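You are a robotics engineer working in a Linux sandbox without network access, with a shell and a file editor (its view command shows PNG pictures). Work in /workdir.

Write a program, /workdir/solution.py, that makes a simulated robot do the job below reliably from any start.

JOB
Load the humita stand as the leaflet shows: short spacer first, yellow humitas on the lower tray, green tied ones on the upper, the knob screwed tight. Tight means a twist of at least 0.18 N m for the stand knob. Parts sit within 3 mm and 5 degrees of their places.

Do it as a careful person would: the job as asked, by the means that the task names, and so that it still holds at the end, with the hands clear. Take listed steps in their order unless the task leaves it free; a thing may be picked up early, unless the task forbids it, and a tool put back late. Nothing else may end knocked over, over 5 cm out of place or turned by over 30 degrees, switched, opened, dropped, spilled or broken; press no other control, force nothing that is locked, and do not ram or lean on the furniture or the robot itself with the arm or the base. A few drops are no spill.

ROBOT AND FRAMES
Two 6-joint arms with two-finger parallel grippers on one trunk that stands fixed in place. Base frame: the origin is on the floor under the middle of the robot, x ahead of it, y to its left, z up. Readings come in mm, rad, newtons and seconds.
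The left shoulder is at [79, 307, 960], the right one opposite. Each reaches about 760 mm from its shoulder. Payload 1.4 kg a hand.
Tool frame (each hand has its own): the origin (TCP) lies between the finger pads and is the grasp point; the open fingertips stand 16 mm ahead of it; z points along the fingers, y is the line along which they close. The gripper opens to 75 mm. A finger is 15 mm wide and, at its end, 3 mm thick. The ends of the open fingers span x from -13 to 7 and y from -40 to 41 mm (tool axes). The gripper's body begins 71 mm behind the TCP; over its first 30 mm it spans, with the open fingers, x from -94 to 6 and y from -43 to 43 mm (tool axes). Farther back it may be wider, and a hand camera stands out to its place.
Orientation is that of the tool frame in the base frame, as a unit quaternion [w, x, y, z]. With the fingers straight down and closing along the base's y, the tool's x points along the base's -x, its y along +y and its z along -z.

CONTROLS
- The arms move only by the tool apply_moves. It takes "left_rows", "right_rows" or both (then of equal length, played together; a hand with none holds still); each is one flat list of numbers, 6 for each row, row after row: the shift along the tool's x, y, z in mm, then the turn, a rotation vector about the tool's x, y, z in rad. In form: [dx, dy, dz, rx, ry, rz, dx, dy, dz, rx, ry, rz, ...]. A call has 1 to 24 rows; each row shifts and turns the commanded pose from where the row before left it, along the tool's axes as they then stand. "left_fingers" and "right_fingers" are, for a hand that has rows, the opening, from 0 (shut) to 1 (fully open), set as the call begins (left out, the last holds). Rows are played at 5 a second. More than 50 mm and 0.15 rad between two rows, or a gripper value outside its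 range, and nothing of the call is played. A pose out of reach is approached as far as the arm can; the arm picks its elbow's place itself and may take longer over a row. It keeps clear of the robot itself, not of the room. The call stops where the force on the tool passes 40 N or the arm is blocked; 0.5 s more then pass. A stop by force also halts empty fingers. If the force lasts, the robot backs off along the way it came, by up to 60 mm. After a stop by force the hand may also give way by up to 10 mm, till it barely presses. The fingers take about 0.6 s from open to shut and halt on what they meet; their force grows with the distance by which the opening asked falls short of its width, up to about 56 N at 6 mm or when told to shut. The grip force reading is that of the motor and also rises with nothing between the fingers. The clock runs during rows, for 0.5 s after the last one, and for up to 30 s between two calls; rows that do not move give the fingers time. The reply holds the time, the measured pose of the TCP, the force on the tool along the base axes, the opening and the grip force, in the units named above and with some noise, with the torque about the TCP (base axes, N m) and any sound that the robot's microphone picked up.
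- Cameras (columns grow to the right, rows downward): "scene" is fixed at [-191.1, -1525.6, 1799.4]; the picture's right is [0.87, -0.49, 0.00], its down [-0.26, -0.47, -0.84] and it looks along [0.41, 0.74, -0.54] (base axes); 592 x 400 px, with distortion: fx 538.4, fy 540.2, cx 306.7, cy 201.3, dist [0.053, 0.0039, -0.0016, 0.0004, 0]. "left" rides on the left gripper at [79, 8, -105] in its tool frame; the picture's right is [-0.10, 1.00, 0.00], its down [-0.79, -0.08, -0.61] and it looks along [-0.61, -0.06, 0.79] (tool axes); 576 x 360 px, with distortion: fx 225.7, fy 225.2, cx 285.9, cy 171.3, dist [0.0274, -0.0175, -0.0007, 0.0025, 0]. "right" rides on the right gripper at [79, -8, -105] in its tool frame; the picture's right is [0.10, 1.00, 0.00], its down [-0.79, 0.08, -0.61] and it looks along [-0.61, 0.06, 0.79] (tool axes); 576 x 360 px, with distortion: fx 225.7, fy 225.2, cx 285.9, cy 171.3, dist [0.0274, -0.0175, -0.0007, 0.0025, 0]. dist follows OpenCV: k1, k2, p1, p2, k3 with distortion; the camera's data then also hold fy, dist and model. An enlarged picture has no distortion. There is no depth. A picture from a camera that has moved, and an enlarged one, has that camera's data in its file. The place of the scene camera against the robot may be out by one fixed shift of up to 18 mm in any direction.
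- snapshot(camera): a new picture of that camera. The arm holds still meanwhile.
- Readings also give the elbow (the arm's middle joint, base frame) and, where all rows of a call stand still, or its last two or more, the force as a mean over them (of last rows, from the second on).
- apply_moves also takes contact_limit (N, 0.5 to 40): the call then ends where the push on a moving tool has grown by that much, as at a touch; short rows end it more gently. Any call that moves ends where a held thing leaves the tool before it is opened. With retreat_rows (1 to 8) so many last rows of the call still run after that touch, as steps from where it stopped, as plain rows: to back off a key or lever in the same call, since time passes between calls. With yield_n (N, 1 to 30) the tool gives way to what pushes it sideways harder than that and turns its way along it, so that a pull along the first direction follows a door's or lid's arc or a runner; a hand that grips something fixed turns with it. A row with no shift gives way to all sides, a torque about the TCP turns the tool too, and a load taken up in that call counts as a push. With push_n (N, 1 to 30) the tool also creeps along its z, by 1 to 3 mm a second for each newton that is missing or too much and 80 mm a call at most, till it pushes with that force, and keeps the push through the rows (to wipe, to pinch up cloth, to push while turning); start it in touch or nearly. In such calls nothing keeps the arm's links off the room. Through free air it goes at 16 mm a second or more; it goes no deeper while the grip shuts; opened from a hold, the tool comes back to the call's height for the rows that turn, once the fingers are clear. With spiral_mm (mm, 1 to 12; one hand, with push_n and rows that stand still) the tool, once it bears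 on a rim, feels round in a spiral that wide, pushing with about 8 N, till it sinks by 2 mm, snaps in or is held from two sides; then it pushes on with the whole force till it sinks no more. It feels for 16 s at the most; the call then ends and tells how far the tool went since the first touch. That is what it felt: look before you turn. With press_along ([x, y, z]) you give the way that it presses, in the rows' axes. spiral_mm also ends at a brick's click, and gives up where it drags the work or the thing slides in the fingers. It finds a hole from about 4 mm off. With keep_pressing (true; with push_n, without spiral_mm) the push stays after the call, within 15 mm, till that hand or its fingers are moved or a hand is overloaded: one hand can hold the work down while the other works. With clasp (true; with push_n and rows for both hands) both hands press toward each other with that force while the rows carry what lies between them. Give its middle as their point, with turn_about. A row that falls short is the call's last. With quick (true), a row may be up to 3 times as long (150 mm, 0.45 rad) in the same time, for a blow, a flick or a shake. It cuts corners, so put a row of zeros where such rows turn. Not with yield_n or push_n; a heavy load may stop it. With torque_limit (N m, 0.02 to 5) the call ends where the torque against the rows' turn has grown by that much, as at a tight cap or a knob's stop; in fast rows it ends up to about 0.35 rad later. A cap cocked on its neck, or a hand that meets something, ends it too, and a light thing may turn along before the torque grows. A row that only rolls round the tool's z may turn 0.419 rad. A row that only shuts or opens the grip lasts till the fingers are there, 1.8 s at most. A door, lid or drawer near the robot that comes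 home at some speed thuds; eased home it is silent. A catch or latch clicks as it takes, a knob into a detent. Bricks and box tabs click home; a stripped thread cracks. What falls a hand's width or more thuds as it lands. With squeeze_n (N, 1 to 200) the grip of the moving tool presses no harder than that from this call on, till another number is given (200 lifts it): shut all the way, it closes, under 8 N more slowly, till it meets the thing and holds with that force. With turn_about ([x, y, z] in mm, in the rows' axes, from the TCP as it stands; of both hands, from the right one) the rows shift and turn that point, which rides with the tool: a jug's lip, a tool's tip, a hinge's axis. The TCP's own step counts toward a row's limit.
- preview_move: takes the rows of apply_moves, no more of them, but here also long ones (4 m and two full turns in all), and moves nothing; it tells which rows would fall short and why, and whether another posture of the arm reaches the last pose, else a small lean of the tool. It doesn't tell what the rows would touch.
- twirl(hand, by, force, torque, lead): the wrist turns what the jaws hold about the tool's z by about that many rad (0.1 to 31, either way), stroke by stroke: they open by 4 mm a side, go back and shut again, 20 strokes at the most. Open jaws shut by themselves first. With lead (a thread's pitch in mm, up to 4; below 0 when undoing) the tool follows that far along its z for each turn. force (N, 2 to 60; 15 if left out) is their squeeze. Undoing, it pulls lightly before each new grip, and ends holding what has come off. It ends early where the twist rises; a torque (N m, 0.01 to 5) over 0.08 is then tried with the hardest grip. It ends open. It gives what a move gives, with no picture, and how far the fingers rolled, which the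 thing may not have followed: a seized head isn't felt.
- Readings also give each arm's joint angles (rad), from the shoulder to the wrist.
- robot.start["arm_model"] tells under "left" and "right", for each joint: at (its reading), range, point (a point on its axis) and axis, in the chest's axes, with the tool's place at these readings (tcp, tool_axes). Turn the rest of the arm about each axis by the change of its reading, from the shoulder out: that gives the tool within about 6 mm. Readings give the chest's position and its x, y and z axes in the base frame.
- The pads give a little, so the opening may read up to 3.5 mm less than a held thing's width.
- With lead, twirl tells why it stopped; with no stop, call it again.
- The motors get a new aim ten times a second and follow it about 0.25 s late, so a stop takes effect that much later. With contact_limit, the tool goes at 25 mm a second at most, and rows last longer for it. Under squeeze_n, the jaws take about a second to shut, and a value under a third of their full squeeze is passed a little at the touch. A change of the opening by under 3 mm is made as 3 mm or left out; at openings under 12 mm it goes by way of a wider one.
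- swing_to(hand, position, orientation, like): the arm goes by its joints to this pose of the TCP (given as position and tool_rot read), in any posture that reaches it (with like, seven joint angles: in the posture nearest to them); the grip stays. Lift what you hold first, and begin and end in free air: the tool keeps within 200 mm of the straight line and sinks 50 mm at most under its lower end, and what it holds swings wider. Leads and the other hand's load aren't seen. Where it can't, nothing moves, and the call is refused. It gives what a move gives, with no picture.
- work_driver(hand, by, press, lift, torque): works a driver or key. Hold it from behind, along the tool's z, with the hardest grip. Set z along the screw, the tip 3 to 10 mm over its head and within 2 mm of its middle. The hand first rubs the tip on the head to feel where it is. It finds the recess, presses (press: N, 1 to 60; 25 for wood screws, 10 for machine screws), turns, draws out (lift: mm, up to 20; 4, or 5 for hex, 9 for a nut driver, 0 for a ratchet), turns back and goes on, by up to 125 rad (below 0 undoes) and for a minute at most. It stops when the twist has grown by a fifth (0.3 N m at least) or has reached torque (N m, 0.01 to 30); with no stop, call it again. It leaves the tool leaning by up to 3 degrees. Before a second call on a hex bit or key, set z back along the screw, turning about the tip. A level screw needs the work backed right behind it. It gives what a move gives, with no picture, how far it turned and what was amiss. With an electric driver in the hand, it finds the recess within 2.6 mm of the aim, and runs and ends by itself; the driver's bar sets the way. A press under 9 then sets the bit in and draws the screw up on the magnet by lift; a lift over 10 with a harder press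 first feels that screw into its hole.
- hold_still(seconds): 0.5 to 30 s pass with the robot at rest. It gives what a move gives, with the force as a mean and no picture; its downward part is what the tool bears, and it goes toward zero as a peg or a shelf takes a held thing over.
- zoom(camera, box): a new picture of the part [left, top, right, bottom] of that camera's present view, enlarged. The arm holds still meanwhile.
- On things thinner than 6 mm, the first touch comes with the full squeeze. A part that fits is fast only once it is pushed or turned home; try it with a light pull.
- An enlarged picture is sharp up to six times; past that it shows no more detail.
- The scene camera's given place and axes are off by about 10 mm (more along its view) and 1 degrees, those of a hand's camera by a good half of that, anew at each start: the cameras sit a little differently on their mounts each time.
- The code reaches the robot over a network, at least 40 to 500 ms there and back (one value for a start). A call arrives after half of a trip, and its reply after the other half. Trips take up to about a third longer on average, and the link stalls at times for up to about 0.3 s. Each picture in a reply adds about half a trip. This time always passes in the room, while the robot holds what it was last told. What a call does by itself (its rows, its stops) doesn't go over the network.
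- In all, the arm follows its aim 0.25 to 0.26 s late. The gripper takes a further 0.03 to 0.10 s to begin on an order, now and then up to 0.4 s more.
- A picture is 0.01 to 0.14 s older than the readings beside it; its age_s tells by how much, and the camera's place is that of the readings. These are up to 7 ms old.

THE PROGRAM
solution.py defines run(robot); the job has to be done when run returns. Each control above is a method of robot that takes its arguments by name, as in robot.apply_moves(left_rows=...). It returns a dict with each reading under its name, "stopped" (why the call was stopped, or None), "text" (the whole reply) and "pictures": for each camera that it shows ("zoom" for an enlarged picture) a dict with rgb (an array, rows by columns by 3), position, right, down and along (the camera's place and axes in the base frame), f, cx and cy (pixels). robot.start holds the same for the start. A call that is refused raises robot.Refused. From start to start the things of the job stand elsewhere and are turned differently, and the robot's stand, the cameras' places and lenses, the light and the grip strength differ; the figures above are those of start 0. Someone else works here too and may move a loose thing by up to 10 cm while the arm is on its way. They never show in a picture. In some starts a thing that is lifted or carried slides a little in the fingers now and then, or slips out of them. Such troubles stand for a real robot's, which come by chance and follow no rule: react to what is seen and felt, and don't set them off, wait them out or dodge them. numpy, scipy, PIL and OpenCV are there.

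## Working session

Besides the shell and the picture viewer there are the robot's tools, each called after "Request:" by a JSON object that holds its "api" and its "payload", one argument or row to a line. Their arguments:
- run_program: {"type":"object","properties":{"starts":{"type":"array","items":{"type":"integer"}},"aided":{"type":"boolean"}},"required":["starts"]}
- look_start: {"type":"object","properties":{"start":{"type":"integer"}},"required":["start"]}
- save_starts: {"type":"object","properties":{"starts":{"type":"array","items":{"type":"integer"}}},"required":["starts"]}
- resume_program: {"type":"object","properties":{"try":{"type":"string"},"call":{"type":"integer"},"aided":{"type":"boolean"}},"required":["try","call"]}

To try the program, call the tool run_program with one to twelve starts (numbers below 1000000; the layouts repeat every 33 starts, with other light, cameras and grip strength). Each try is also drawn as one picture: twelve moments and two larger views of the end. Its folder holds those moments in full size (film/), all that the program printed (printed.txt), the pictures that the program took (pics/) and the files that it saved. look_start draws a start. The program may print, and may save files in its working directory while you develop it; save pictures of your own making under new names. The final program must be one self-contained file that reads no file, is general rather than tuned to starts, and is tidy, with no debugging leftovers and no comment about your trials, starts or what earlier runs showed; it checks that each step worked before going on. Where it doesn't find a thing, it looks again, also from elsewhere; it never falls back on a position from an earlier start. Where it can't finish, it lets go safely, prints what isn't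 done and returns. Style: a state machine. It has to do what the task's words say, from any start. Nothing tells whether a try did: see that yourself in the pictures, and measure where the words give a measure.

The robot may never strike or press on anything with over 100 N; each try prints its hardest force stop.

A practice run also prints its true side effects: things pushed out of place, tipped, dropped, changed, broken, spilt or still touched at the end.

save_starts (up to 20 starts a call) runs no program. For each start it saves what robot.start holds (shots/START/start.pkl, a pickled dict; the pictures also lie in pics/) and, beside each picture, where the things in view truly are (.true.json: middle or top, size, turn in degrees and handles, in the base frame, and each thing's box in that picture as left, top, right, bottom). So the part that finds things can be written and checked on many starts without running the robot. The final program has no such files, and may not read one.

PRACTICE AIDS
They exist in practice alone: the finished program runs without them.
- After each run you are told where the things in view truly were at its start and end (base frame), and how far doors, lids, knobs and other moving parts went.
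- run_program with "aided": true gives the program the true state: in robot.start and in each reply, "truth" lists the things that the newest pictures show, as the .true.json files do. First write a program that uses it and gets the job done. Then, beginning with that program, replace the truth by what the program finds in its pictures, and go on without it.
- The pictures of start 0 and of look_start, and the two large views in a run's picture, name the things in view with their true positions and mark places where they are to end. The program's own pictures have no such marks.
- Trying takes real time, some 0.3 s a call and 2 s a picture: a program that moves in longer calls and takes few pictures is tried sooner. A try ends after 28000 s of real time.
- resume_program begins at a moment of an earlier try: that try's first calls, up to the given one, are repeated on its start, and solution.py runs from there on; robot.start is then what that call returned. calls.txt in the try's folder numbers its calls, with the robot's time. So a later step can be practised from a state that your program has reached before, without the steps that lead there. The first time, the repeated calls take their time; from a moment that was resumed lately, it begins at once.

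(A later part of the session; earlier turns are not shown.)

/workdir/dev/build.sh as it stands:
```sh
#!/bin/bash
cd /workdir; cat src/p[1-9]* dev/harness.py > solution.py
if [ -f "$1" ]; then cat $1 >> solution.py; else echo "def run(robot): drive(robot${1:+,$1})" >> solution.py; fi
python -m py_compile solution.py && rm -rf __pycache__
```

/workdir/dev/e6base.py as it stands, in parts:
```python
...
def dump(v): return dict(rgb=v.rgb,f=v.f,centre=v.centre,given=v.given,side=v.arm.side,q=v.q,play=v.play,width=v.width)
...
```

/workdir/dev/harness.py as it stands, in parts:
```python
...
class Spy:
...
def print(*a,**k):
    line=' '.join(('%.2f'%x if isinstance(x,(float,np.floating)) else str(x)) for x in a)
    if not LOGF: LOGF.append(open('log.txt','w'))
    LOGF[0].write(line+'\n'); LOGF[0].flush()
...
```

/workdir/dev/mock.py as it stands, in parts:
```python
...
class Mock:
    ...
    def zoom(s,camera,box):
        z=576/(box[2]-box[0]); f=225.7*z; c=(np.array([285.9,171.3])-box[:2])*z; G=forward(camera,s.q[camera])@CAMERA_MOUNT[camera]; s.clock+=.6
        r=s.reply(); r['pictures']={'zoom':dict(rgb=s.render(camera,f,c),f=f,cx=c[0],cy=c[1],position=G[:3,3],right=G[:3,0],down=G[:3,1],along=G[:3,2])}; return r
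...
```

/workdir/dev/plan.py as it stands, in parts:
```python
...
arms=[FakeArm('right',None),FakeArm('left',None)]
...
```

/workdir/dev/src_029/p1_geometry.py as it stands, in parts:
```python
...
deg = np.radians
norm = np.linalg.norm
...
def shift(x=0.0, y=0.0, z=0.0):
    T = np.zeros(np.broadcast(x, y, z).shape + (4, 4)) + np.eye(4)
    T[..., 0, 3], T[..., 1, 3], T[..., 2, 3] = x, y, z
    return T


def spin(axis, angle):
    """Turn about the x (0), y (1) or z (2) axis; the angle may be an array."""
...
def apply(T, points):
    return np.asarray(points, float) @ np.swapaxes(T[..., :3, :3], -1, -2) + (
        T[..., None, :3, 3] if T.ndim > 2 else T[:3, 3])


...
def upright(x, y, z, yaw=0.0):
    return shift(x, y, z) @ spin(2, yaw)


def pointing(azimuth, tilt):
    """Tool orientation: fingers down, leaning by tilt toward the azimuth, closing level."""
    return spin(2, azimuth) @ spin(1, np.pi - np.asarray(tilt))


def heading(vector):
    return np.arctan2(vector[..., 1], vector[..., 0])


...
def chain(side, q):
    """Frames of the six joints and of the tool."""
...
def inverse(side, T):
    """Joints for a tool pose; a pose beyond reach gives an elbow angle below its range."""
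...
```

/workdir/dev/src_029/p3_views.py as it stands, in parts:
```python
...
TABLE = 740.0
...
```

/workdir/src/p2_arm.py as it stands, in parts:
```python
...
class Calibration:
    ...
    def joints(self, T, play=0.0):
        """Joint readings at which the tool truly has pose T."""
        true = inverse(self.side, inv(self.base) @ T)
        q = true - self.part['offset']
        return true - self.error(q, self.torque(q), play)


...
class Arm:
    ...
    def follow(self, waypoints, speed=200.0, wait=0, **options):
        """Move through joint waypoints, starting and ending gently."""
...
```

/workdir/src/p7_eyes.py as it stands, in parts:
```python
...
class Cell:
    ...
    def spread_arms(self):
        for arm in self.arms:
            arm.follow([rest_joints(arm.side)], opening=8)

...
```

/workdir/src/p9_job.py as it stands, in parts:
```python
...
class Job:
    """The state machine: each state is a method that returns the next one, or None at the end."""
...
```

```bash
cd /workdir && cat src/p7* | sed -n 1,140p
```

```text
# ---------------------------------------------------------------- two arms at one table

def rest_joints(side):
    return np.array([0.7 * SIGN[side], -0.15, 1.85, 1.2, 0, 0])


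class Cell:
    """The arms and the world that they share; one arm works while the other rests out of its way."""

    def __init__(self, robot):
        self.robot, self.world = robot, World()
        self.arms = [Arm(robot, 'right'), Arm(robot, 'left')]
        self.active = None

    def spread_arms(self):
        for arm in self.arms:
            arm.follow([rest_joints(arm.side)], opening=8)

    def park(self):
        if self.active:
            arm = self.active
            self.travel(arm, arm.cal.tool(rest_joints(arm.side)))
            self.active = None

    def travel(self, arm, T, wait=0, opening=None, margin=16.0):
        """Move a hand to a pose through free air."""
        if self.active is not arm:
            self.park()
            self.active = arm
        if opening is not None and opening > arm.opening:
            arm.opening = opening
        for _ in range(3):
            why = arm.follow(self.world.route(arm, T, margin), 130 if arm.held else 220, wait, opening=opening)
            arm.check_hold()
            if not why:
                return
            if 'out of reach' not in why:
                break
        raise Trouble('the %s arm was stopped on its way: %s' % (arm.side, why))

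    def hover(self, arm, T, opening=None):
        """Travel to where fine work begins, and renew the arm's aim there, since it strays with time."""
        self.travel(arm, T, 2, opening)
        if arm.weight < HEAVY:
            arm.anchor()

    def nearest_arm(self, point):
        return min(self.arms, key=lambda arm: norm(point - shoulder(arm.side)) - 60 * (arm is self.active))


# ---------------------------------------------------------------- finding and measuring things

TABLE_REGION = (150, -780), (960, 780)
HALF_PICTURES = ([0, 0, 320, 200], [256, 0, 576, 200])
# Hand poses for pictures of the whole table: x, y (outward), z, azimuth (outward) and tilt in degrees.
OVERVIEW = [(300, 430, 1000, 10, 3), (430, 410, 1010, 5, 22), (440, 140, 1010, -15, 22), (300, 130, 1000, -15, 3)]
SECOND_OVERVIEW = [(260, 520, 975, -20, 0), (470, 500, 975, -20, 28), (510, 270, 975, 35, 28),
                   (480, 80, 975, -50, 30), (260, 260, 965, 0, -5)]


class Eyes:
    """Everything that is done with the hands' cameras."""

    def __init__(self, cell):
        self.cell, self.world = cell, cell.world
        self.calibrator = Calibrator(cell.arms)

    def overview(self, arm, x, y, z, azimuth, tilt):
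        s = SIGN[arm.side]
        self.cell.travel(arm, shift(x, y * s, z) @ pointing(deg(azimuth * s), deg(tilt)), wait=3, opening=8)
        views = [View(arm.robot.zoom(camera=arm.side, box=box)['pictures']['zoom'], arm) for box in HALF_PICTURES]
        if len(arm.samples) < 2 * len(OVERVIEW):
            arm.samples += views
            arm.table_colour = table_colour(arm.samples)
        return views

    def sight_tray(self, arm, guess):
        """Add a picture of a tray on the table to the calibration."""
        calibrator = self.calibrator
        known = calibrator.count(arm)
        away = [norm(T[:2, 3] - guess[:2, 3]) for T, _ in calibrator.markers]
        marker = int(np.argmin(away)) if min(away, default=NEVER) < 200 else None
        if marker is not None:
            guess = upright(*guess[:3, 3], yaw_of(calibrator.markers[marker][0]))
        view = photograph(arm, apply(guess, ring(160 if known < 3 else 135)))
        for pitch in [0] if known else deg([0, -3.5, 3.5, -7, 7]):
            T, count = find_tray(view, view.pitched(guess, pitch), span=60 if known < 3 else 24)
            if T is not None:
                calibrator.add(view, calibrator.add_marker(T, True) if marker is None else marker, T, count)
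                calibrator.solve()
                return

    def calibrate_roughly(self, places):
        """Look over the table, and use each tray that shows on the way to calibrate the arms."""
        views = []
        for arm in self.cell.arms:
            for place in places:
                views += self.overview(arm, *place)
                top = TopView(views[-2:], *TABLE_REGION, 4.0)
                near = (norm(top.points - views[-1].eye[:2], axis=-1) < 590) & (top.points[..., 0] > 430)
                for x, y, _, likeness in top.candidates('tray', near, 2):
                    if likeness > (0.6 if self.calibrator.count(arm) else 0.38):
                        self.sight_tray(arm, upright(x, y, TABLE))
        return views

    def sighting_poses(self, arm, count):
        """Postures, as unlike as can be, from which a tray shows well; each with that tray's pose."""
        trays = np.array([T for T, _ in self.calibrator.markers] + [t.pose for t in self.world.of('tray')])
        trays = trays[[k for k, T in enumerate(trays) if not (norm(trays[:k, :2, 3] - T[:2, 3], axis=1) < 200).any()]]
        r, bearing, z, azimuth, tilt = grid(
            np.arange(300, 620, 50), deg(np.arange(-45, 61, 15)) * -SIGN[arm.side],
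            (830, 900, 980) if self.world.of('foot') else (950, 1000), deg(np.arange(-90, 91, 30)),
            deg([-10, 10, 28, 45]))
        x, y, _ = shoulder(arm.side)
        poses = shift(x + r * np.cos(bearing), y + r * np.sin(bearing), z) @ pointing(bearing + azimuth, tilt)
        cameras = poses @ arm.cal.mount
        p = apply(inv(cameras), trays[:, :3, 3])
        far, u, v = norm(p, axis=2), p[..., 0] / p[..., 2], p[..., 1] / p[..., 2]
        shows = ((p[..., 2] > 0) & (abs(u) < 0.8) & (v > -0.55) & (v < 0.3 * abs(u) - 0.05) & (far > 170)
                 & (far < 560) & ((cameras[:, 2, 3, None] - TABLE) / far > 0.48))
        good = np.nonzero(shows.any(1) & (joint_room(arm.cal.joints(poses)) > 0.12))[0]
        good = good[self.world.clearance(arm, poses[good], 10) > 45]
        if not len(good):
            return []
        poses, which = poses[good], np.where(shows, far, np.inf).argmin(1)[good]
        q = arm.cal.joints(poses)
        features = np.c_[q * (1.5, 1.5, 1.2, 1, 1, 0.7), which]
        picks = [norm(features - features.mean(0), axis=1).argmin()]
        while len(picks) < count:
            picks.append(norm(features[:, None] - features[picks], axis=2).min(1).argmax())
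        order = [picks.pop(0)]
        while picks:
            order.append(picks.pop(norm(q[picks] - q[order[-1]], axis=1).argmin()))
        return [(poses[k], trays[which[k]]) for k in order]

    def calibrate(self):
        """Find how the arms truly stand, from many pictures of the trays. True if they agree."""
        calibrator = self.calibrator
```

```bash
cd /workdir && cat > dev/e60.py <<'E'
def run(robot):
    spy=Spy(robot); global JOB
    JOB=job=Job(spy); arm=job.arms[0]
    job.cell.spread_arms()
    cam=robot.start['pictures']['scene']
    def shot(P,half):
        d=np.array(P)-cam['position']; z=d@cam['along']
        u=cam['cx']+cam['f']*(d@cam['right'])/z; v=cam['cy']+cam['f']*(d@cam['down'])/z
        box=[max(0,u-half*1.48),max(0,v-half),min(592,u+half*1.48),min(400,v+half)]
        r=spy.zoom(camera='scene',box=[int(b) for b in box])['pictures']['zoom']
        pickle.dump((r,arm.q,arm.side),open('z%d.pkl'%spy.n,'wb'))
        print(spy.n,box,np.round(arm.q,2).tolist())
    P=np.array([520,-450,930.]); y=P-cam['position']; y/=norm(y)
    z=np.cross(y,[0,0,1.]); z/=norm(z); z=z*0.8+0.6*np.cross(y,z)*np.sign(-np.cross(y,z)[2]); 
    T=np.eye(4); T[:3,:3]=np.c_[np.cross(y,z),y,z]; T[:3,3]=P
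    q=inverse('right',T); print(q.round(2).tolist())
    arm.follow([q],wait=3,opening=0)
    shot(apply(arm.tool,(-25,0,-35)),33)
    shot(apply(arm.tool,(-25,0,-130)),66)
    for sense in (1,-1):
        T=upright(690,-620,900,heading(np.array([630,-320.])))@pointing(0,deg(70))@spin(2,sense*np.pi/2)
        arm.follow([inverse('right',T)],wait=3)
        shot(apply(arm.tool,(-25,0,-130)),60)
    # lower it till something touches
    for sense in (1,-1):
      for tilt in (74,82):
        hand=shift(y=-sense*19)@pointing(0,deg(tilt))@spin(2,sense*np.pi/2)@shift(z=-16)
        F=lambda h: upright(60+735*np.cos(0.5),-300-735*np.sin(0.5),TABLE+h,-0.5)@hand
        arm.follow([arm.cal.joints(F(90))],wait=1)
        for h in (60,50,40,30,20,10):
            arm.follow([arm.cal.joints(F(h))],40,wait=2)
            fr=chain('right',arm.q)
            print(sense,tilt,h,'tip %.1f wrist5 %.1f wrist4 %.1f'%(apply(arm.tool,(0,0,16))[2]-TABLE,fr[4][2,3]-TABLE,fr[3][2,3]-TABLE),'want w5 %.1f'%(chain('right',arm.cal.joints(F(h)))[4][2,3]-TABLE),arm.force,np.round(arm.q,2).tolist())
        shot(apply(arm.tool,(-25,0,-130)),60)
        arm.follow([arm.cal.joints(F(90))],wait=1)
E
dev/build.sh dev/e60.py
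```

```text
(no output)
```

Request:
{"api": "run_program", "payload": {
  "starts": [4]
}}

```text
start 4: the program ran to its end; ended at 104 s after 51 calls; force stops 0; side effects: none; picture: runs/032_start4/film.png
truly, at the start (base frame, mm): steamer stand foot middle [641.0, -61.0, 813.0], turned 178.0 degrees; short spacer middle [689.0, 75.0, 751.0], turned 138.0 degrees; steamer tray middle [676.0, 265.0, 755.0], turned -93.0 degrees; cheese humita middle [420.0, 235.0, 758.0], turned 178.0 degrees; cheese humita middle [481.0, -24.0, 756.0], turned 89.0 degrees; cheese humita middle [422.0, 147.0, 758.0], turned 23.0 degrees; cheese humita middle [422.0, 312.0, 758.0], turned -178.0 degrees; long spacer middle [532.0, -87.0, 758.0], turned 96.0 degrees; steamer tray middle [673.0, -352.0, 755.0], turned -94.0 degrees; sweet humita middle [429.0, -156.0, 758.0], turned -166.0 degrees; sweet humita middle [454.0, -255.0, 758.0], turned -8.0 degrees; sweet humita middle [449.0, -333.0, 758.0], turned -2.0 degrees; sweet humita middle [453.0, -419.0, 758.0], turned 75.0 degrees; stand knob middle [766.0, 86.0, 756.0], turned 44.0 degrees; cheese humita board middle [463.0, 176.0, 743.0], turned -87.0 degrees; sweet humita board middle [451.0, -294.0, 743.0], turned -94.0 degrees
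truly, at the end (base frame, mm): steamer stand foot middle [641.0, -61.0, 813.0], turned 178.0 degrees; short spacer middle [689.0, 75.0, 751.0], turned 138.0 degrees; steamer tray middle [676.0, 265.0, 755.0], turned -93.0 degrees; cheese humita middle [420.0, 235.0, 758.0], turned 178.0 degrees; cheese humita middle [481.0, -24.0, 756.0], turned 89.0 degrees; cheese humita middle [422.0, 147.0, 758.0], turned 23.0 degrees; cheese humita middle [422.0, 312.0, 758.0], turned -178.0 degrees; long spacer middle [532.0, -87.0, 758.0], turned 96.0 degrees; steamer tray middle [673.0, -352.0, 755.0], turned -94.0 degrees; sweet humita middle [429.0, -156.0, 758.0], turned -166.0 degrees; sweet humita middle [454.0, -255.0, 758.0], turned -8.0 degrees; sweet humita middle [449.0, -333.0, 758.0], turned -2.0 degrees; sweet humita middle [453.0, -419.0, 758.0], turned 75.0 degrees; stand knob middle [766.0, 86.0, 756.0], turned 44.0 degrees; sweet humita board middle [451.0, -294.0, 743.0], turned -94.0 degrees; cheese humita board middle [463.0, 176.0, 743.0], turned -87.0 degrees
```

```bash
cd /workdir && cat runs/032_start4/log.txt && ls runs/032_start4/pics && python - <<'E'
import glob,cv2,numpy as np
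fs=sorted(glob.glob('/workdir/runs/032_start4/pics/*zoom*.png'))
ims=[cv2.resize(cv2.imread(f),(592,400)) for f in fs]
print(fs,[cv2.imread(f).shape for f in fs])
cv2.imwrite('/workdir/dev/s.png',np.vstack([np.hstack(ims[i:i+2]) for i in range(0,8,2)]))
E
```

```text
[-0.01, 0.47, 1.96, -0.28, 0.87, -0.59]
6 [np.float64(299.19509918882255), np.float64(233.32626988224513), np.float64(396.8750991888225), np.float64(299.32626988224513)] [-0.02, 0.47, 1.96, -0.29, 0.86, -0.59]
7 [np.float64(205.7065978658199), np.float64(156.65866882832873), np.float64(401.0665978658199), np.float64(288.6586688283287)] [-0.02, 0.47, 1.96, -0.29, 0.86, -0.59]
10 [np.float64(336.16994701814815), np.float64(306.8468005639808), np.float64(513.7699470181482), 400] [-0.55, 1.07, 1.17, -0.32, -0.07, 1.54]
13 [np.float64(339.6580299468979), np.float64(273.4580259740632), np.float64(517.2580299468979), np.float64(393.4580259740632)] [-0.39, 1.08, 1.14, -0.3, 0.08, -1.54]
1 74 60 tip 61.6 wrist5 111.6 wrist4 132.1 want w5 110.2 [-8.3  6.3  4.9] [-0.61, 1.39, 1.0, -0.53, -0.11, 1.54]
1 74 50 tip 49.2 wrist5 99.6 wrist4 120.2 want w5 100.2 [-8.1  6.1  4.3] [-0.61, 1.43, 0.96, -0.54, -0.11, 1.54]
1 74 40 tip 40.0 wrist5 90.5 wrist4 111.2 want w5 90.2 [-8.7  6.   5.7] [-0.61, 1.46, 0.94, -0.54, -0.11, 1.54]
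1 74 30 tip 30.5 wrist5 80.7 wrist4 101.2 want w5 80.2 [-8.1  5.8  5. ] [-0.61, 1.49, 0.92, -0.55, -0.11, 1.54]
1 74 20 tip 21.2 wrist5 70.7 wrist4 91.0 want w5 70.2 [-9.3  6.2  5.6] [-0.61, 1.52, 0.89, -0.56, -0.11, 1.54]
1 74 10 tip 16.5 wrist5 63.5 wrist4 82.9 want w5 60.2 [-9.4  5.8  7. ] [-0.61, 1.56, 0.84, -0.57, -0.11, 1.54]
22 [np.float64(324.9728495973149), np.float64(383.01759961020076), np.float64(502.5728495973149), 400] [-0.61, 1.56, 0.84, -0.57, -0.11, 1.54]
1 82 60 tip 60.1 wrist5 86.0 wrist4 96.7 want w5 85.4 [-9.5  5.4  5.1] [-0.61, 1.46, 0.99, -0.74, -0.11, 1.56]
1 82 50 tip 50.5 wrist5 75.9 wrist4 86.4 want w5 75.4 [-8.9  6.5  5.8] [-0.61, 1.5, 0.95, -0.74, -0.11, 1.55]
1 82 40 tip 39.8 wrist5 65.7 wrist4 76.5 want w5 65.4 [-7.4  5.   5.2] [-0.61, 1.54, 0.92, -0.74, -0.11, 1.55]
1 82 30 tip 30.2 wrist5 55.5 wrist4 66.0 want w5 55.4 [-7.7  6.2  5.8] [-0.61, 1.57, 0.9, -0.76, -0.11, 1.56]
1 82 20 tip 28.9 wrist5 51.2 wrist4 60.7 want w5 45.4 [-9.8  6.7  6.8] [-0.61, 1.6, 0.85, -0.75, -0.11, 1.56]
1 82 10 tip 31.1 wrist5 48.7 wrist4 56.3 want w5 35.4 [-9.5  7.6  9.2] [-0.61, 1.64, 0.79, -0.75, -0.12, 1.56]
31 [np.float64(323.2527823302943), np.float64(385.273815239432), np.float64(500.8527823302943), 400] [-0.61, 1.64, 0.79, -0.75, -0.12, 1.56]
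-1 74 60 tip 60.1 wrist5 110.1 wrist4 130.5 want w5 110.2 [-10.3   4.3   4. ] [-0.39, 1.39, 1.01, -0.54, 0.11, -1.54]
-1 74 50 tip 50.4 wrist5 100.4 wrist4 121.0 want w5 100.2 [-10.3   3.6   5.7] [-0.39, 1.42, 0.97, -0.54, 0.11, -1.54]
-1 74 40 tip 39.6 wrist5 89.4 wrist4 109.9 want w5 90.2 [-10.3   4.3   5.7] [-0.39, 1.45, 0.95, -0.55, 0.11, -1.54]
-1 74 30 tip 31.4 wrist5 81.7 wrist4 102.5 want w5 80.2 [-10.7   3.5   5. ] [-0.39, 1.48, 0.93, -0.55, 0.11, -1.54]
-1 74 20 tip 22.6 wrist5 72.1 wrist4 92.6 want w5 70.2 [-10.6   3.6   5. ] [-0.39, 1.52, 0.88, -0.55, 0.11, -1.54]
-1 74 10 tip 14.3 wrist5 63.7 wrist4 83.9 want w5 60.2 [-8.8  4.4  6.4] [-0.39, 1.55, 0.85, -0.56, 0.11, -1.54]
41 [np.float64(328.84867545828587), np.float64(325.11859096017326), np.float64(506.4486754582859), 400] [-0.39, 1.55, 0.85, -0.56, 0.11, -1.54]
-1 82 60 tip 60.4 wrist5 86.2 wrist4 96.8 want w5 85.4 [-9.   2.8  5.2] [-0.39, 1.47, 0.97, -0.73, 0.12, -1.55]
-1 82 50 tip 50.6 wrist5 76.7 wrist4 87.4 want w5 75.4 [-10.6   2.9   6.6] [-0.39, 1.5, 0.95, -0.73, 0.11, -1.55]
-1 82 40 tip 39.5 wrist5 65.8 wrist4 76.6 want w5 65.4 [-9.9  3.5  6.2] [-0.39, 1.54, 0.92, -0.74, 0.11, -1.55]
-1 82 30 tip 30.4 wrist5 56.5 wrist4 67.3 want w5 55.4 [-10.4   4.2   6.2] [-0.39, 1.57, 0.89, -0.74, 0.11, -1.55]
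-1 82 20 tip 27.8 wrist5 50.6 wrist4 59.9 want w5 45.4 [-7.7  3.8  7. ] [-0.39, 1.6, 0.86, -0.76, 0.11, -1.55]
-1 82 10 tip 29.5 wrist5 46.8 wrist4 53.9 want w5 35.4 [-11.    3.7   9.3] [-0.39, 1.65, 0.78, -0.76, 0.11, -1.55]
50 [np.float64(327.23764217613785), np.float64(327.5125133348021), np.float64(504.8376421761379), 400] [-0.39, 1.65, 0.78, -0.76, 0.11, -1.55]
000_left.json
000_left.png
000_right.json
000_right.png
000_scene.json
000_scene.png
007_zoom.json
007_zoom.png
008_zoom.json
008_zoom.png
012_zoom.json
012_zoom.png
016_zoom.json
016_zoom.png
028_zoom.json
028_zoom.png
040_zoom.json
040_zoom.png
053_zoom.json
053_zoom.png
065_zoom.json
065_zoom.png
['/workdir/runs/032_start4/pics/007_zoom.png', '/workdir/runs/032_start4/pics/008_zoom.png', '/workdir/runs/032_start4/pics/012_zoom.png', '/workdir/runs/032_start4/pics/016_zoom.png', '/workdir/runs/032_start4/pics/028_zoom.png', '/workdir/runs/032_start4/pics/040_zoom.png', '/workdir/runs/032_start4/pics/053_zoom.png', '/workdir/runs/032_start4/pics/065_zoom.png'] [(399, 592, 3), (399, 592, 3), (399, 592, 3), (399, 592, 3), (399, 592, 3), (399, 592, 3), (399, 592, 3), (399, 592, 3)]
```

View /workdir/dev/s.png

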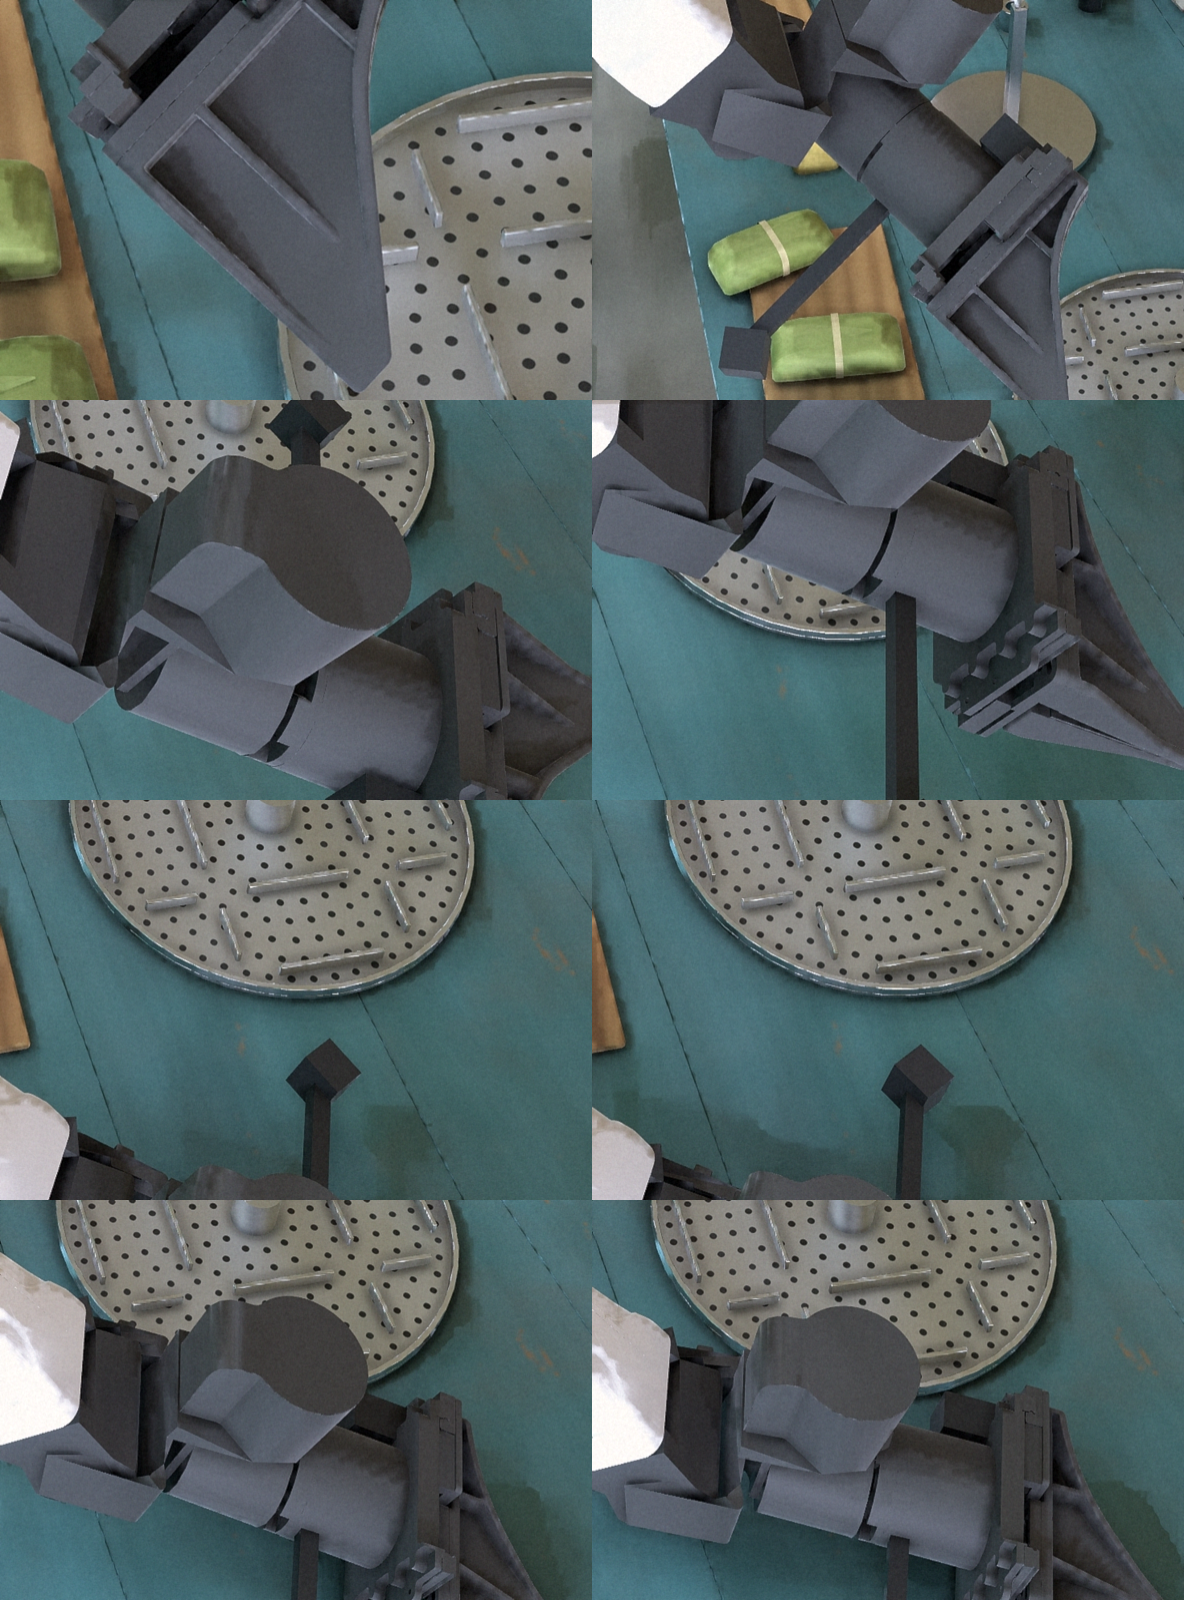

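```bash
cd /workdir && cat src/p5*
```

```text
# ---------------------------------------------------------------- colours and outlines

def ramp(x, zero, one):
    return np.clip((x - zero) / (one - zero), 0, 1)


def log_colours(rgb):
    """Red and blue against green, and the green itself, as logarithms."""
    red, green, blue = np.moveaxis(np.log(cv2.GaussianBlur(rgb.astype('f4'), (0, 0), 0.7) + 4), -1, 0)
    return np.dstack([red - green, blue - green, green])


def table_colour(views):
    """Log colours of the table's teal top, which all other colours are measured against."""
    c = np.vstack([log_colours(v.rgb)[::3, ::3].reshape(-1, 3) for v in views])
    tealness = c[:, 1] - c[:, 0]
    return np.median(c[(tealness > 0.7 * np.percentile(tealness, 90)) & (c[:, 2] > 3.6)], 0)


def hand_mask(view):
    """Where the picture shows the hand itself, or something else that is known to bar the view."""
    body = np.c_[tuple(grid((-94, 8), (-47, 47), (-92, -58)))]
    hand = [apply(view.tool, p) for p in (finger_points(view.width, 1), finger_points(view.width, -1), body)]
    mask = np.zeros(view.rgb.shape[:2], 'u1')
    for points in hand + view.screens:
        points = points[view.depth(points) > 5]
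        if len(points):
            cv2.fillConvexPoly(mask, cv2.convexHull(view.project(points).astype('i4')), 1)
    return cv2.distanceTransform(1 - mask, cv2.DIST_L2, 3) < 0.024 * view.f


def layer(view, name):
    """How much each pixel looks like one material, 0 to 1; not a number where the hand is in the way."""
    if not view.layers:
        red, blue, light = np.moveaxis(log_colours(view.rgb) - view.arm.table_colour, -1, 0)
        hue = red + 0.3 * blue
        yellow = ramp(blue, -0.27, -0.43) * ramp(hue, 0.17, 0.26) * ramp(hue, 0.44, 0.37)
        green = ramp(blue, -0.17, -0.35) * ramp(hue, 0.27, 0.19)
        string = ramp(blue, -0.17, -0.28) * ramp(hue, 0.38, 0.32) * ramp(blue, -0.46, -0.38)
        wood = ramp(blue, -0.2, -0.32) * ramp(hue, 0.37, 0.44)
        plain = ramp(red + 0.5 * np.maximum(0, -0.8 - light), 0.12, 0.28)
        dark = plain * ramp(light, -0.3, -0.65) * ramp(blue, -0.35, -0.2)
        steel = plain * (1 - dark) * (1 - np.maximum(np.maximum(yellow, green), 0.6 * wood))
        layers = {'yellow humita': yellow, 'green humita': np.maximum(green, string), 'wood': wood,
                  'bare': (1 - plain) * ramp(blue, -0.3, -0.14), 'steel': steel, 'dark': dark,
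                  'black': (dark + plain * ramp(blue, -0.3, -0.15)) / 2}
        layers['covered'] = 1 - layers['bare']
        hand = hand_mask(view)
        view.layers = {key: np.where(hand, 255, image * 254 + 0.5).astype('u1') for key, image in layers.items()}
    return cv2.LUT(view.layers[name], np.r_[np.linspace(0, 1, 255), np.nan].astype('f4'))


def sample(view, image, points):
    uv = view.project(points).astype('f4')
    return cv2.remap(image, uv[..., 0], uv[..., 1], cv2.INTER_LINEAR, borderValue=np.nan)


def outline(view, cloud, count=70):
    """Points along the silhouette of a convex cloud, with outward normals across the line of sight."""
    uv = view.project(cloud)
    first = cv2.convexHull(uv.astype('f4'), returnPoints=False)[:, 0]
    second = np.roll(first, -1)
    length = norm(uv[second] - uv[first], axis=1)
    ends = np.cumsum(length)
    marks = (np.arange(count) + 0.5) / count * ends[-1]
    k = np.searchsorted(ends, marks)
    edge = cloud[second[k]] - cloud[first[k]]
    points = cloud[second[k]] - edge * ((ends[k] - marks) / length[k])[:, None]
    normals = np.cross(edge, points - view.eye)
    normals *= np.sign(((points - cloud.mean(0)) * normals).sum(1, keepdims=True))
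    return points, normals / (norm(normals, axis=1, keepdims=True) + 1e-9)


def find_edges(view, image, points, normals, reach):
    """Along each normal: where the image falls most steeply, and by how much (not a number if unseen)."""
    half = max(0.5, 1.3 * view.depth(points).mean() / view.f, reach / 8)
    along = np.arange(-reach - half, reach + half * 1.01, half / 3)
    profile = sample(view, image, points[:, None] + along[:, None] * normals[:, None])
    fall, along = profile[:, :-6] - profile[:, 6:], along[3:-3]
    seen = np.isfinite(fall[:, np.abs(along) < min(reach, 2.5) + half / 3]).all(1) & ~(profile > 0.7).all(1)
    fall = np.nan_to_num(fall)
    best = (fall * np.exp(-0.5 * (along / reach) ** 2)).argmax(1)
    share = np.maximum(fall, 0) ** 2 * (np.abs(along - along[best, None]) < 1.4 * half) + 1e-9
    return (share * along).sum(1) / share.sum(1), np.where(seen, fall[np.arange(len(best)), best], np.nan)


def fit_outline(views, parts, T, spread, reach=6.0, barriers=(), slack=0.35):
    """Move a model till its outlines lie on the pictures' edges.

    parts: (cloud in the model's frame, layer, +1 if that layer lies inside the outline, else -1).
    spread: how far the pose may be off, along and about the model's axes.
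    barriers: prisms that may stand before the model.
    Returns the pose, the share of the visible outline that an edge bears out, and the visible share."""
    start, x, spread = T, np.zeros(6), np.array(spread, float)
    for reach in np.maximum(reach * np.array([1, 0.8, 0.5, 0.3, 0.2, 0.2]), 3 * slack):
        rows, offsets, falls, doubts = [], [], [], []
        for view, (cloud, name, sign) in itertools.product(views, parts):
            points, normals = outline(view, apply(T, cloud))
            offset, fall = find_edges(view, layer(view, name), points, sign * normals, reach)
            local = normals @ T[:3, :3] * sign
            rows.append(np.c_[local, np.cross(apply(inv(T), points), local)])
            offsets.append(offset)
            falls.append(np.where(hidden(view.eye, points, barriers), np.nan, fall))
            doubts.append(np.hypot(slack, 0.002 * view.depth(points)))
        A, b, fall, doubt = (np.concatenate(v) for v in (rows, offsets, falls, doubts))
        strength, step = ramp(np.nan_to_num(fall), 0.12, 0.4), np.zeros(6)
        for width in reach * np.array([1, 0.6, 0.4, 0.3]):
            w = strength / (1 + ((b - A @ step) / np.maximum(width, 1.5 * doubt)) ** 2) ** 2 / doubt ** 2 / 6
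            step = np.linalg.solve(A.T @ (A * w[:, None]) + np.diag(spread ** -2), A.T @ (w * b) - x / spread ** 2)
        x += step
        T = start @ pose(x[:3], x[3:])
    seen = np.isfinite(fall)
    good = (strength > 0.3) & (np.abs(b - A @ step) < 2.5 * doubt)
    return T, good.sum() / max(seen.sum(), 1), seen.mean()


def slab(*levels):
    """Cloud of rounded rectangles, each given by half length, half width, corner radius and height."""
    a = deg(np.arange(0, 91, 22.5))
    return np.array([(sx * (l - r + r * np.cos(t)), sy * (w - r + r * np.sin(t)), z)
                     for l, w, r, z in levels for sx in (1, -1) for sy in (1, -1) for t in a])


# What each kind of thing shows to a camera.
HUMITA_SHAPE = slab((42.2, 13.5, 8, 0), (44.9, 17.1, 6.4, 1.5), (45, 19.9, 6.1, 4), (44.4, 22, 9, 8),
                    (43.4, 21, 5.5, 13), (40.8, 21.2, 12.6, 18), (35.8, 18.4, 13.7, 22), (16.7, 3.7, 3.7, 25))
OUTLINES = {'foot': [(ring(69.8, 9.5, 96), 'covered', 1)],
            'tray': [(ring(118, 8, 96), 'covered', 1)],
            'board': [(slab((160, 52.5, 1, 0), (160, 52.5, 1, 6)), 'wood', 1)],
            'knob': [(np.vstack([ring(17.6, 17), ring(17.6, 30), ring(15, 33)]), 'black', 1),
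                     (np.vstack([ring(10.7, 0), ring(10.7, 17)]), 'black', 1)],
            'short spacer': [(ring(12.2, 22), 'steel', 1), (ring(7.6, 22), 'steel', -1)],
            'long spacer': [(ring(12.2, 36), 'steel', 1), (ring(7.6, 36), 'steel', -1)],
            'yellow humita': [(HUMITA_SHAPE, 'yellow humita', 1)],
            'green humita': [(HUMITA_SHAPE, 'green humita', 1)]}
# Seen from above at a height: bands of distance from the footprint's edge, their layer and their weight.
LOOKS = {'foot': (9, [(-70, -4, 'covered', 1), (5, 18, 'covered', -1), (-70, -4, 'wood', -0.3)]),
         'tray': (5, [(-119, -6, 'steel', 1), (6, 24, 'steel', -0.5), (6, 24, 'covered', -0.5)]),
         'board': (6, [(-14, -2, 'wood', 1.4), (3, 14, 'wood', -1.4)]),
         'knob': (26, [(-18, -3, 'dark', 1), (8, 16, 'dark', -1)]),
         'short spacer': (22, [(-4, 0, 'steel', 1.3), (-12, -6, 'steel', -0.5), (3, 10, 'steel', -0.9)]),
         'long spacer': (36, [(-4, 0, 'steel', 1.3), (-12, -6, 'steel', -0.5), (3, 10, 'steel', -0.9)]),
         'yellow humita': (15, [(-22, -3, 'yellow humita', 1), (5, 12, 'yellow humita', -0.8)]),
         'green humita': (15, [(-22, -3, 'green humita', 1), (5, 12, 'green humita', -0.8)])}
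# What the likeness from above and the borne-out share of the outline come to at least, where it differs from most.
LEAST_MERIT = {'board': 0.7, 'foot': 1.0, 'knob': 1.2}


class TopView:
    """Several pictures merged into maps of a part of the table, or of a tray's floor."""

    def __init__(self, views, low, high, cell=2.0, floor=TABLE):
        self.views, self.cell, self.floor, self.maps, self.fits = views, cell, floor, {}, {}
        self.xs, self.ys = np.arange(low[0], high[0], cell), np.arange(low[1], high[1], cell)
        self.points = np.stack(np.meshgrid(self.xs, self.ys), -1).astype('f4')

    def map(self, name, height):
        if (name, height) not in self.maps:
            points = np.dstack([self.points, np.full(self.points.shape[:2], self.floor + height, 'f4')])
            total, weights = 0, 1e-4
            for view in self.views:
                values = sample(view, layer(view, name), points)
                weight = np.isfinite(values) * view.sharpness(points) ** 2
                total, weights = total + np.nan_to_num(values) * weight, weights + weight
            self.maps[name, height] = (total / weights).astype('f4')
        return self.maps[name, height]

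    def likeness(self, kind):
        """For each cell: how much it looks like the middle of such a thing, and at which yaw."""
        if kind not in self.fits:
            (a, b, r, _), (height, bands) = SHAPES[kind][0], LOOKS[kind]
            cells = int((np.hypot(a, b) + r + 24) / self.cell)
            offsets = np.stack(np.meshgrid(*[np.arange(-cells, cells + 1) * self.cell] * 2), -1)
            best, yaws = np.zeros((2,) + self.points.shape[:2], 'f4')
            for yaw in deg(np.arange(70, 111, 2) if kind == 'board' else np.arange(0, 180, 10) if a else [0]):
                away = side_gaps(offsets, [(0, 0, yaw, a, b, r)])
                kernels = {}
                for inner, outer, name, weight in bands:
                    band = (away >= inner) & (away <= outer)
                    kernels[name] = kernels.get(name, 0) + weight * band / band.sum()
                score = sum(cv2.filter2D(self.map(name, height), -1, kernel, borderType=cv2.BORDER_CONSTANT)
                            for name, kernel in kernels.items())
                yaws[score > best], best = yaw, np.maximum(score, best)
            self.fits[kind] = best, yaws
        return self.fits[kind]

    def candidates(self, kind, allowed, count):
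        """Likely places of such a thing, the best first: (x, y, yaw, likeness)."""
        score, yaw = self.likeness(kind)
        score, places = score * allowed, []
        while len(places) < count and score.max() > 0.2:
            at = np.unravel_index(score.argmax(), score.shape)
            places.append(tuple(map(float, (*self.points[at], yaw[at], score[at]))))
            score = score * (side_gaps(self.points, [places[-1][:3] + SHAPES[kind][0]]) > 6)
        return places

    def is_free(self, xy):
        """Whether the bare table or a board shows at a place."""
        near = norm(self.points - xy, axis=-1) < 12
        return not near.any() or (self.map('bare', 0) + self.map('wood', 6))[near].mean() > 0.4

    def table_outline(self):
        """Corners of the table top, as far as it is seen."""
        bare = cv2.morphologyEx((self.map('bare', 0) > 0.8).astype('u1'), cv2.MORPH_OPEN, np.ones((7, 7)))
        _, labels, stats, _ = cv2.connectedComponentsWithStats(bare)
        largest = 1 + stats[1:, cv2.CC_STAT_AREA].argmax()
        return cv2.approxPolyDP(cv2.convexHull(self.points[labels == largest]), 5, True)[:, 0].astype(float)


def best_views(views, thing, count):
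    """The pictures that show a thing most sharply."""
    points = apply(thing.pose, thing.rim(min(thing.height, 25)))[None]
    merits = [np.isfinite(sample(v, layer(v, 'bare'), points)).mean() ** 3 * v.sharpness(points).mean()
              for v in views]
    return [views[k] for k in np.argsort(merits)[::-1][:count] if merits[k] > 0.25 * max(merits)]


def measure(world, views, kind, T, reach=7.0):
    """Pose of a thing that rests on something near pose T, and how well the pictures bear it out."""
    for reach in (reach, 3.0):
        z, tipped = world.support(kind, T)
        T = upright(*T[:2, 3], z, yaw_of(T))
        spread = [10, 10, 1.2 if tipped else 0.5, 0.15 if tipped else 0.01, 0.06 if tipped else 0.01,
                  0.3 if SHAPES[kind][0][0] else 1e-4]
        T, borne_out, visible = fit_outline(views, OUTLINES[kind], T, spread, reach, world.barriers(T))
    return T, borne_out * min(1, visible / 0.3)


def find_things(world, top, kind, lenience=0.0):
    """Things of one kind that the world doesn't hold yet, as many as may be left."""
    count, least = COUNTS[kind] - len(world.of(kind)), LEAST_MERIT.get(kind, 1.42) - lenience
    solid = [t.prisms()[0] for t in world.things if t.kind != 'board' and t.pose[2, 3] > top.floor - 3]
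    allowed = side_gaps(top.points, solid + BODY_PRISMS) > 8
    if top.floor == TABLE:
        allowed &= world.inside_table(top.points) > 0
    else:
        allowed &= norm(top.points - world.top_tray().xy, axis=-1) < 112
    likely, found = [], []
    for x, y, yaw, likeness in top.candidates(kind, allowed, count + 3) if count else ():
        guess = upright(x, y, top.floor, yaw)
        views = best_views(top.views, Thing(kind, guess), 4)
        if views and likeness + 1 > least:
            T, borne_out = measure(world, views, kind, guess)
            likely.append((likeness + borne_out, Thing(kind, T)))
    beside = [t for t in world.of(*SMALL) if abs(t.pose[2, 3] - top.floor) < 12]
    for merit, thing in sorted(likely, key=lambda entry: -entry[0]):
        inner = apply(thing.pose, np.vstack([thing.rim(grow=-6), thing.rim() / 2]))
        if merit > least and side_gaps(inner, [t.prisms()[0] for t in beside + found]).min() > 0:
            found.append(thing)
    return found[:count]


# ---------------------------------------------------------------- the rod, and the spacers on it

ROD_SQUARE = 128.0


def rod_edges(eye, lowest):
    """Edges of the rod above a height that show from an eye in the foot's frame, as pairs of ends."""
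    bearing = heading(eye)
    edges = [apply(spin(2, bearing), [(0, y, max(131, lowest + 2)), (0, y, 144)]) for y in (-4, 4)]
    tip, collar = ring(3, ROD_TOP, 16), apply(spin(2, bearing - np.pi / 2), ring(4, 144, 16)[1:8])
    edges += list(zip(tip, np.roll(tip, 1, 0))) + list(zip(collar, collar[1:]))
    for face in spin(2, np.arange(4) * np.pi / 2) if lowest < ROD_SQUARE else ():
        x, y, z = apply(inv(face), eye)
        lines = [[(5, 5, ROD_SQUARE), (5, 5, lowest)], [(5, 5, ROD_SQUARE), (4, 4, 130)]] if max(x, y) > 5 else []
        if 2 * x + z - ROD_SQUARE > 0.2 * norm([x, y]):
            lines += [[(5, -5, ROD_SQUARE), (5, 5, ROD_SQUARE)], [(4, -4, 130), (4, 4, 130)]]
        edges += [apply(face, line) for line in lines]
    return np.array(edges)


def spacer_edges(eye, height):
    """Edges of a spacer that show from an eye in its frame: its flanks and both rims of its top."""
    edges = [[(0, y, 2), (0, y, height)] for y in (-12, 12)]
    for rim in (ring(12, height, 24), ring(7.5, height, 24)):
        edges += [(a, b) for a, b in zip(rim, np.roll(rim, 1, 0)) if a[0] > 0 or min(abs(a[1]), abs(b[1])) > 5]
    return apply(spin(2, heading(eye)), edges)


def match_edges(views, T, edges, yaws=np.zeros(1), reach=4.0):
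    """Pose of a small model near T, trying the given changes of yaw, and how clearly its edges showed.

    edges(eye) gives the model's edges as pairs of ends, for an eye in the model's frame."""
    model = edges(apply(inv(T), views[0].eye))
    cell, half, middle = 0.125, 36.0, apply(T, (0, 0, (model[..., 2].min() + model[..., 2].max()) / 2))
    axis, span = np.arange(-half, half, cell), int(reach / cell)
    scores, planes = [], []
    for view in views:
        plane = shift(*middle - view.eye) @ view.camera
        image = view.flatten(np.log(view.rgb.astype('f4') + 10), plane, axis, axis, (np.nan,) * 3)
        dx, dy = (cv2.Sobel(cv2.GaussianBlur(image, (0, 0), 1.4), cv2.CV_32F, *order) for order in ((1, 0), (0, 1)))
        maps = []
        for a in np.arange(12) * np.pi / 12:
            across = norm(dy * np.cos(a) - dx * np.sin(a), axis=2) - norm(dx * np.cos(a) + dy * np.sin(a), axis=2)
            maps.append(np.nan_to_num(across / (np.abs(across) + 0.3)))
        votes = np.zeros((len(yaws), 2 * span + 1, 2 * span + 1), 'f4')
        for k, F in enumerate(T @ spin(2, yaws)):
            ends = view.project(apply(F, edges(apply(inv(F), view.eye)))) - view.project(middle)
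            for a, b in np.clip(ends * view.depth(middle) / view.f, reach + 1 - half, half - reach - 1):
                count = int(norm(b - a) / 0.6) + 1
                edge = maps[int(round(heading(b - a) / np.pi * 12)) % 12]
                for x, y in np.round((a + np.outer(np.arange(count) + 0.5, b - a) / count + half) / cell).astype(int):
                    votes[k] += (edge[y - span:y + span + 1, x - span:x + span + 1] - 0.1) * norm(b - a) / count
        scores.append(votes)
        planes.append(plane)
    total = sum(votes.max((1, 2)) for votes in scores)
    best = total.argmax()
    rows, offsets = [UP / 0.4, (0.1, 0, 0), (0, 0.1, 0)], [0, 0, 0]
    for votes, plane, view in zip(scores, planes, views):
        y, x = np.unravel_index(votes[best].argmax(), votes[best].shape)
        ray = (middle - view.eye) / view.depth(middle)
        for k, offset in enumerate(((x - span) * cell, (y - span) * cell)):
            rows.append((plane[:3, k] - plane[:3, 2] * (ray @ plane[:3, k])) / 0.3)
            offsets.append(offset / 0.3)
    near = np.maximum(total - 0.9 * total[best], 0) * (np.abs(wrap(yaws - yaws[best], np.pi / 2)) < deg(8)) + 1e-9
    yaw = yaws[best] + np.average(wrap(yaws - yaws[best], np.pi / 2), weights=near)
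    move = np.linalg.lstsq(np.array(rows), offsets, rcond=None)[0]
    return shift(*move) @ T @ spin(2, yaw), total[best] / len(views) / norm(np.diff(model, axis=1), axis=2).sum()
```

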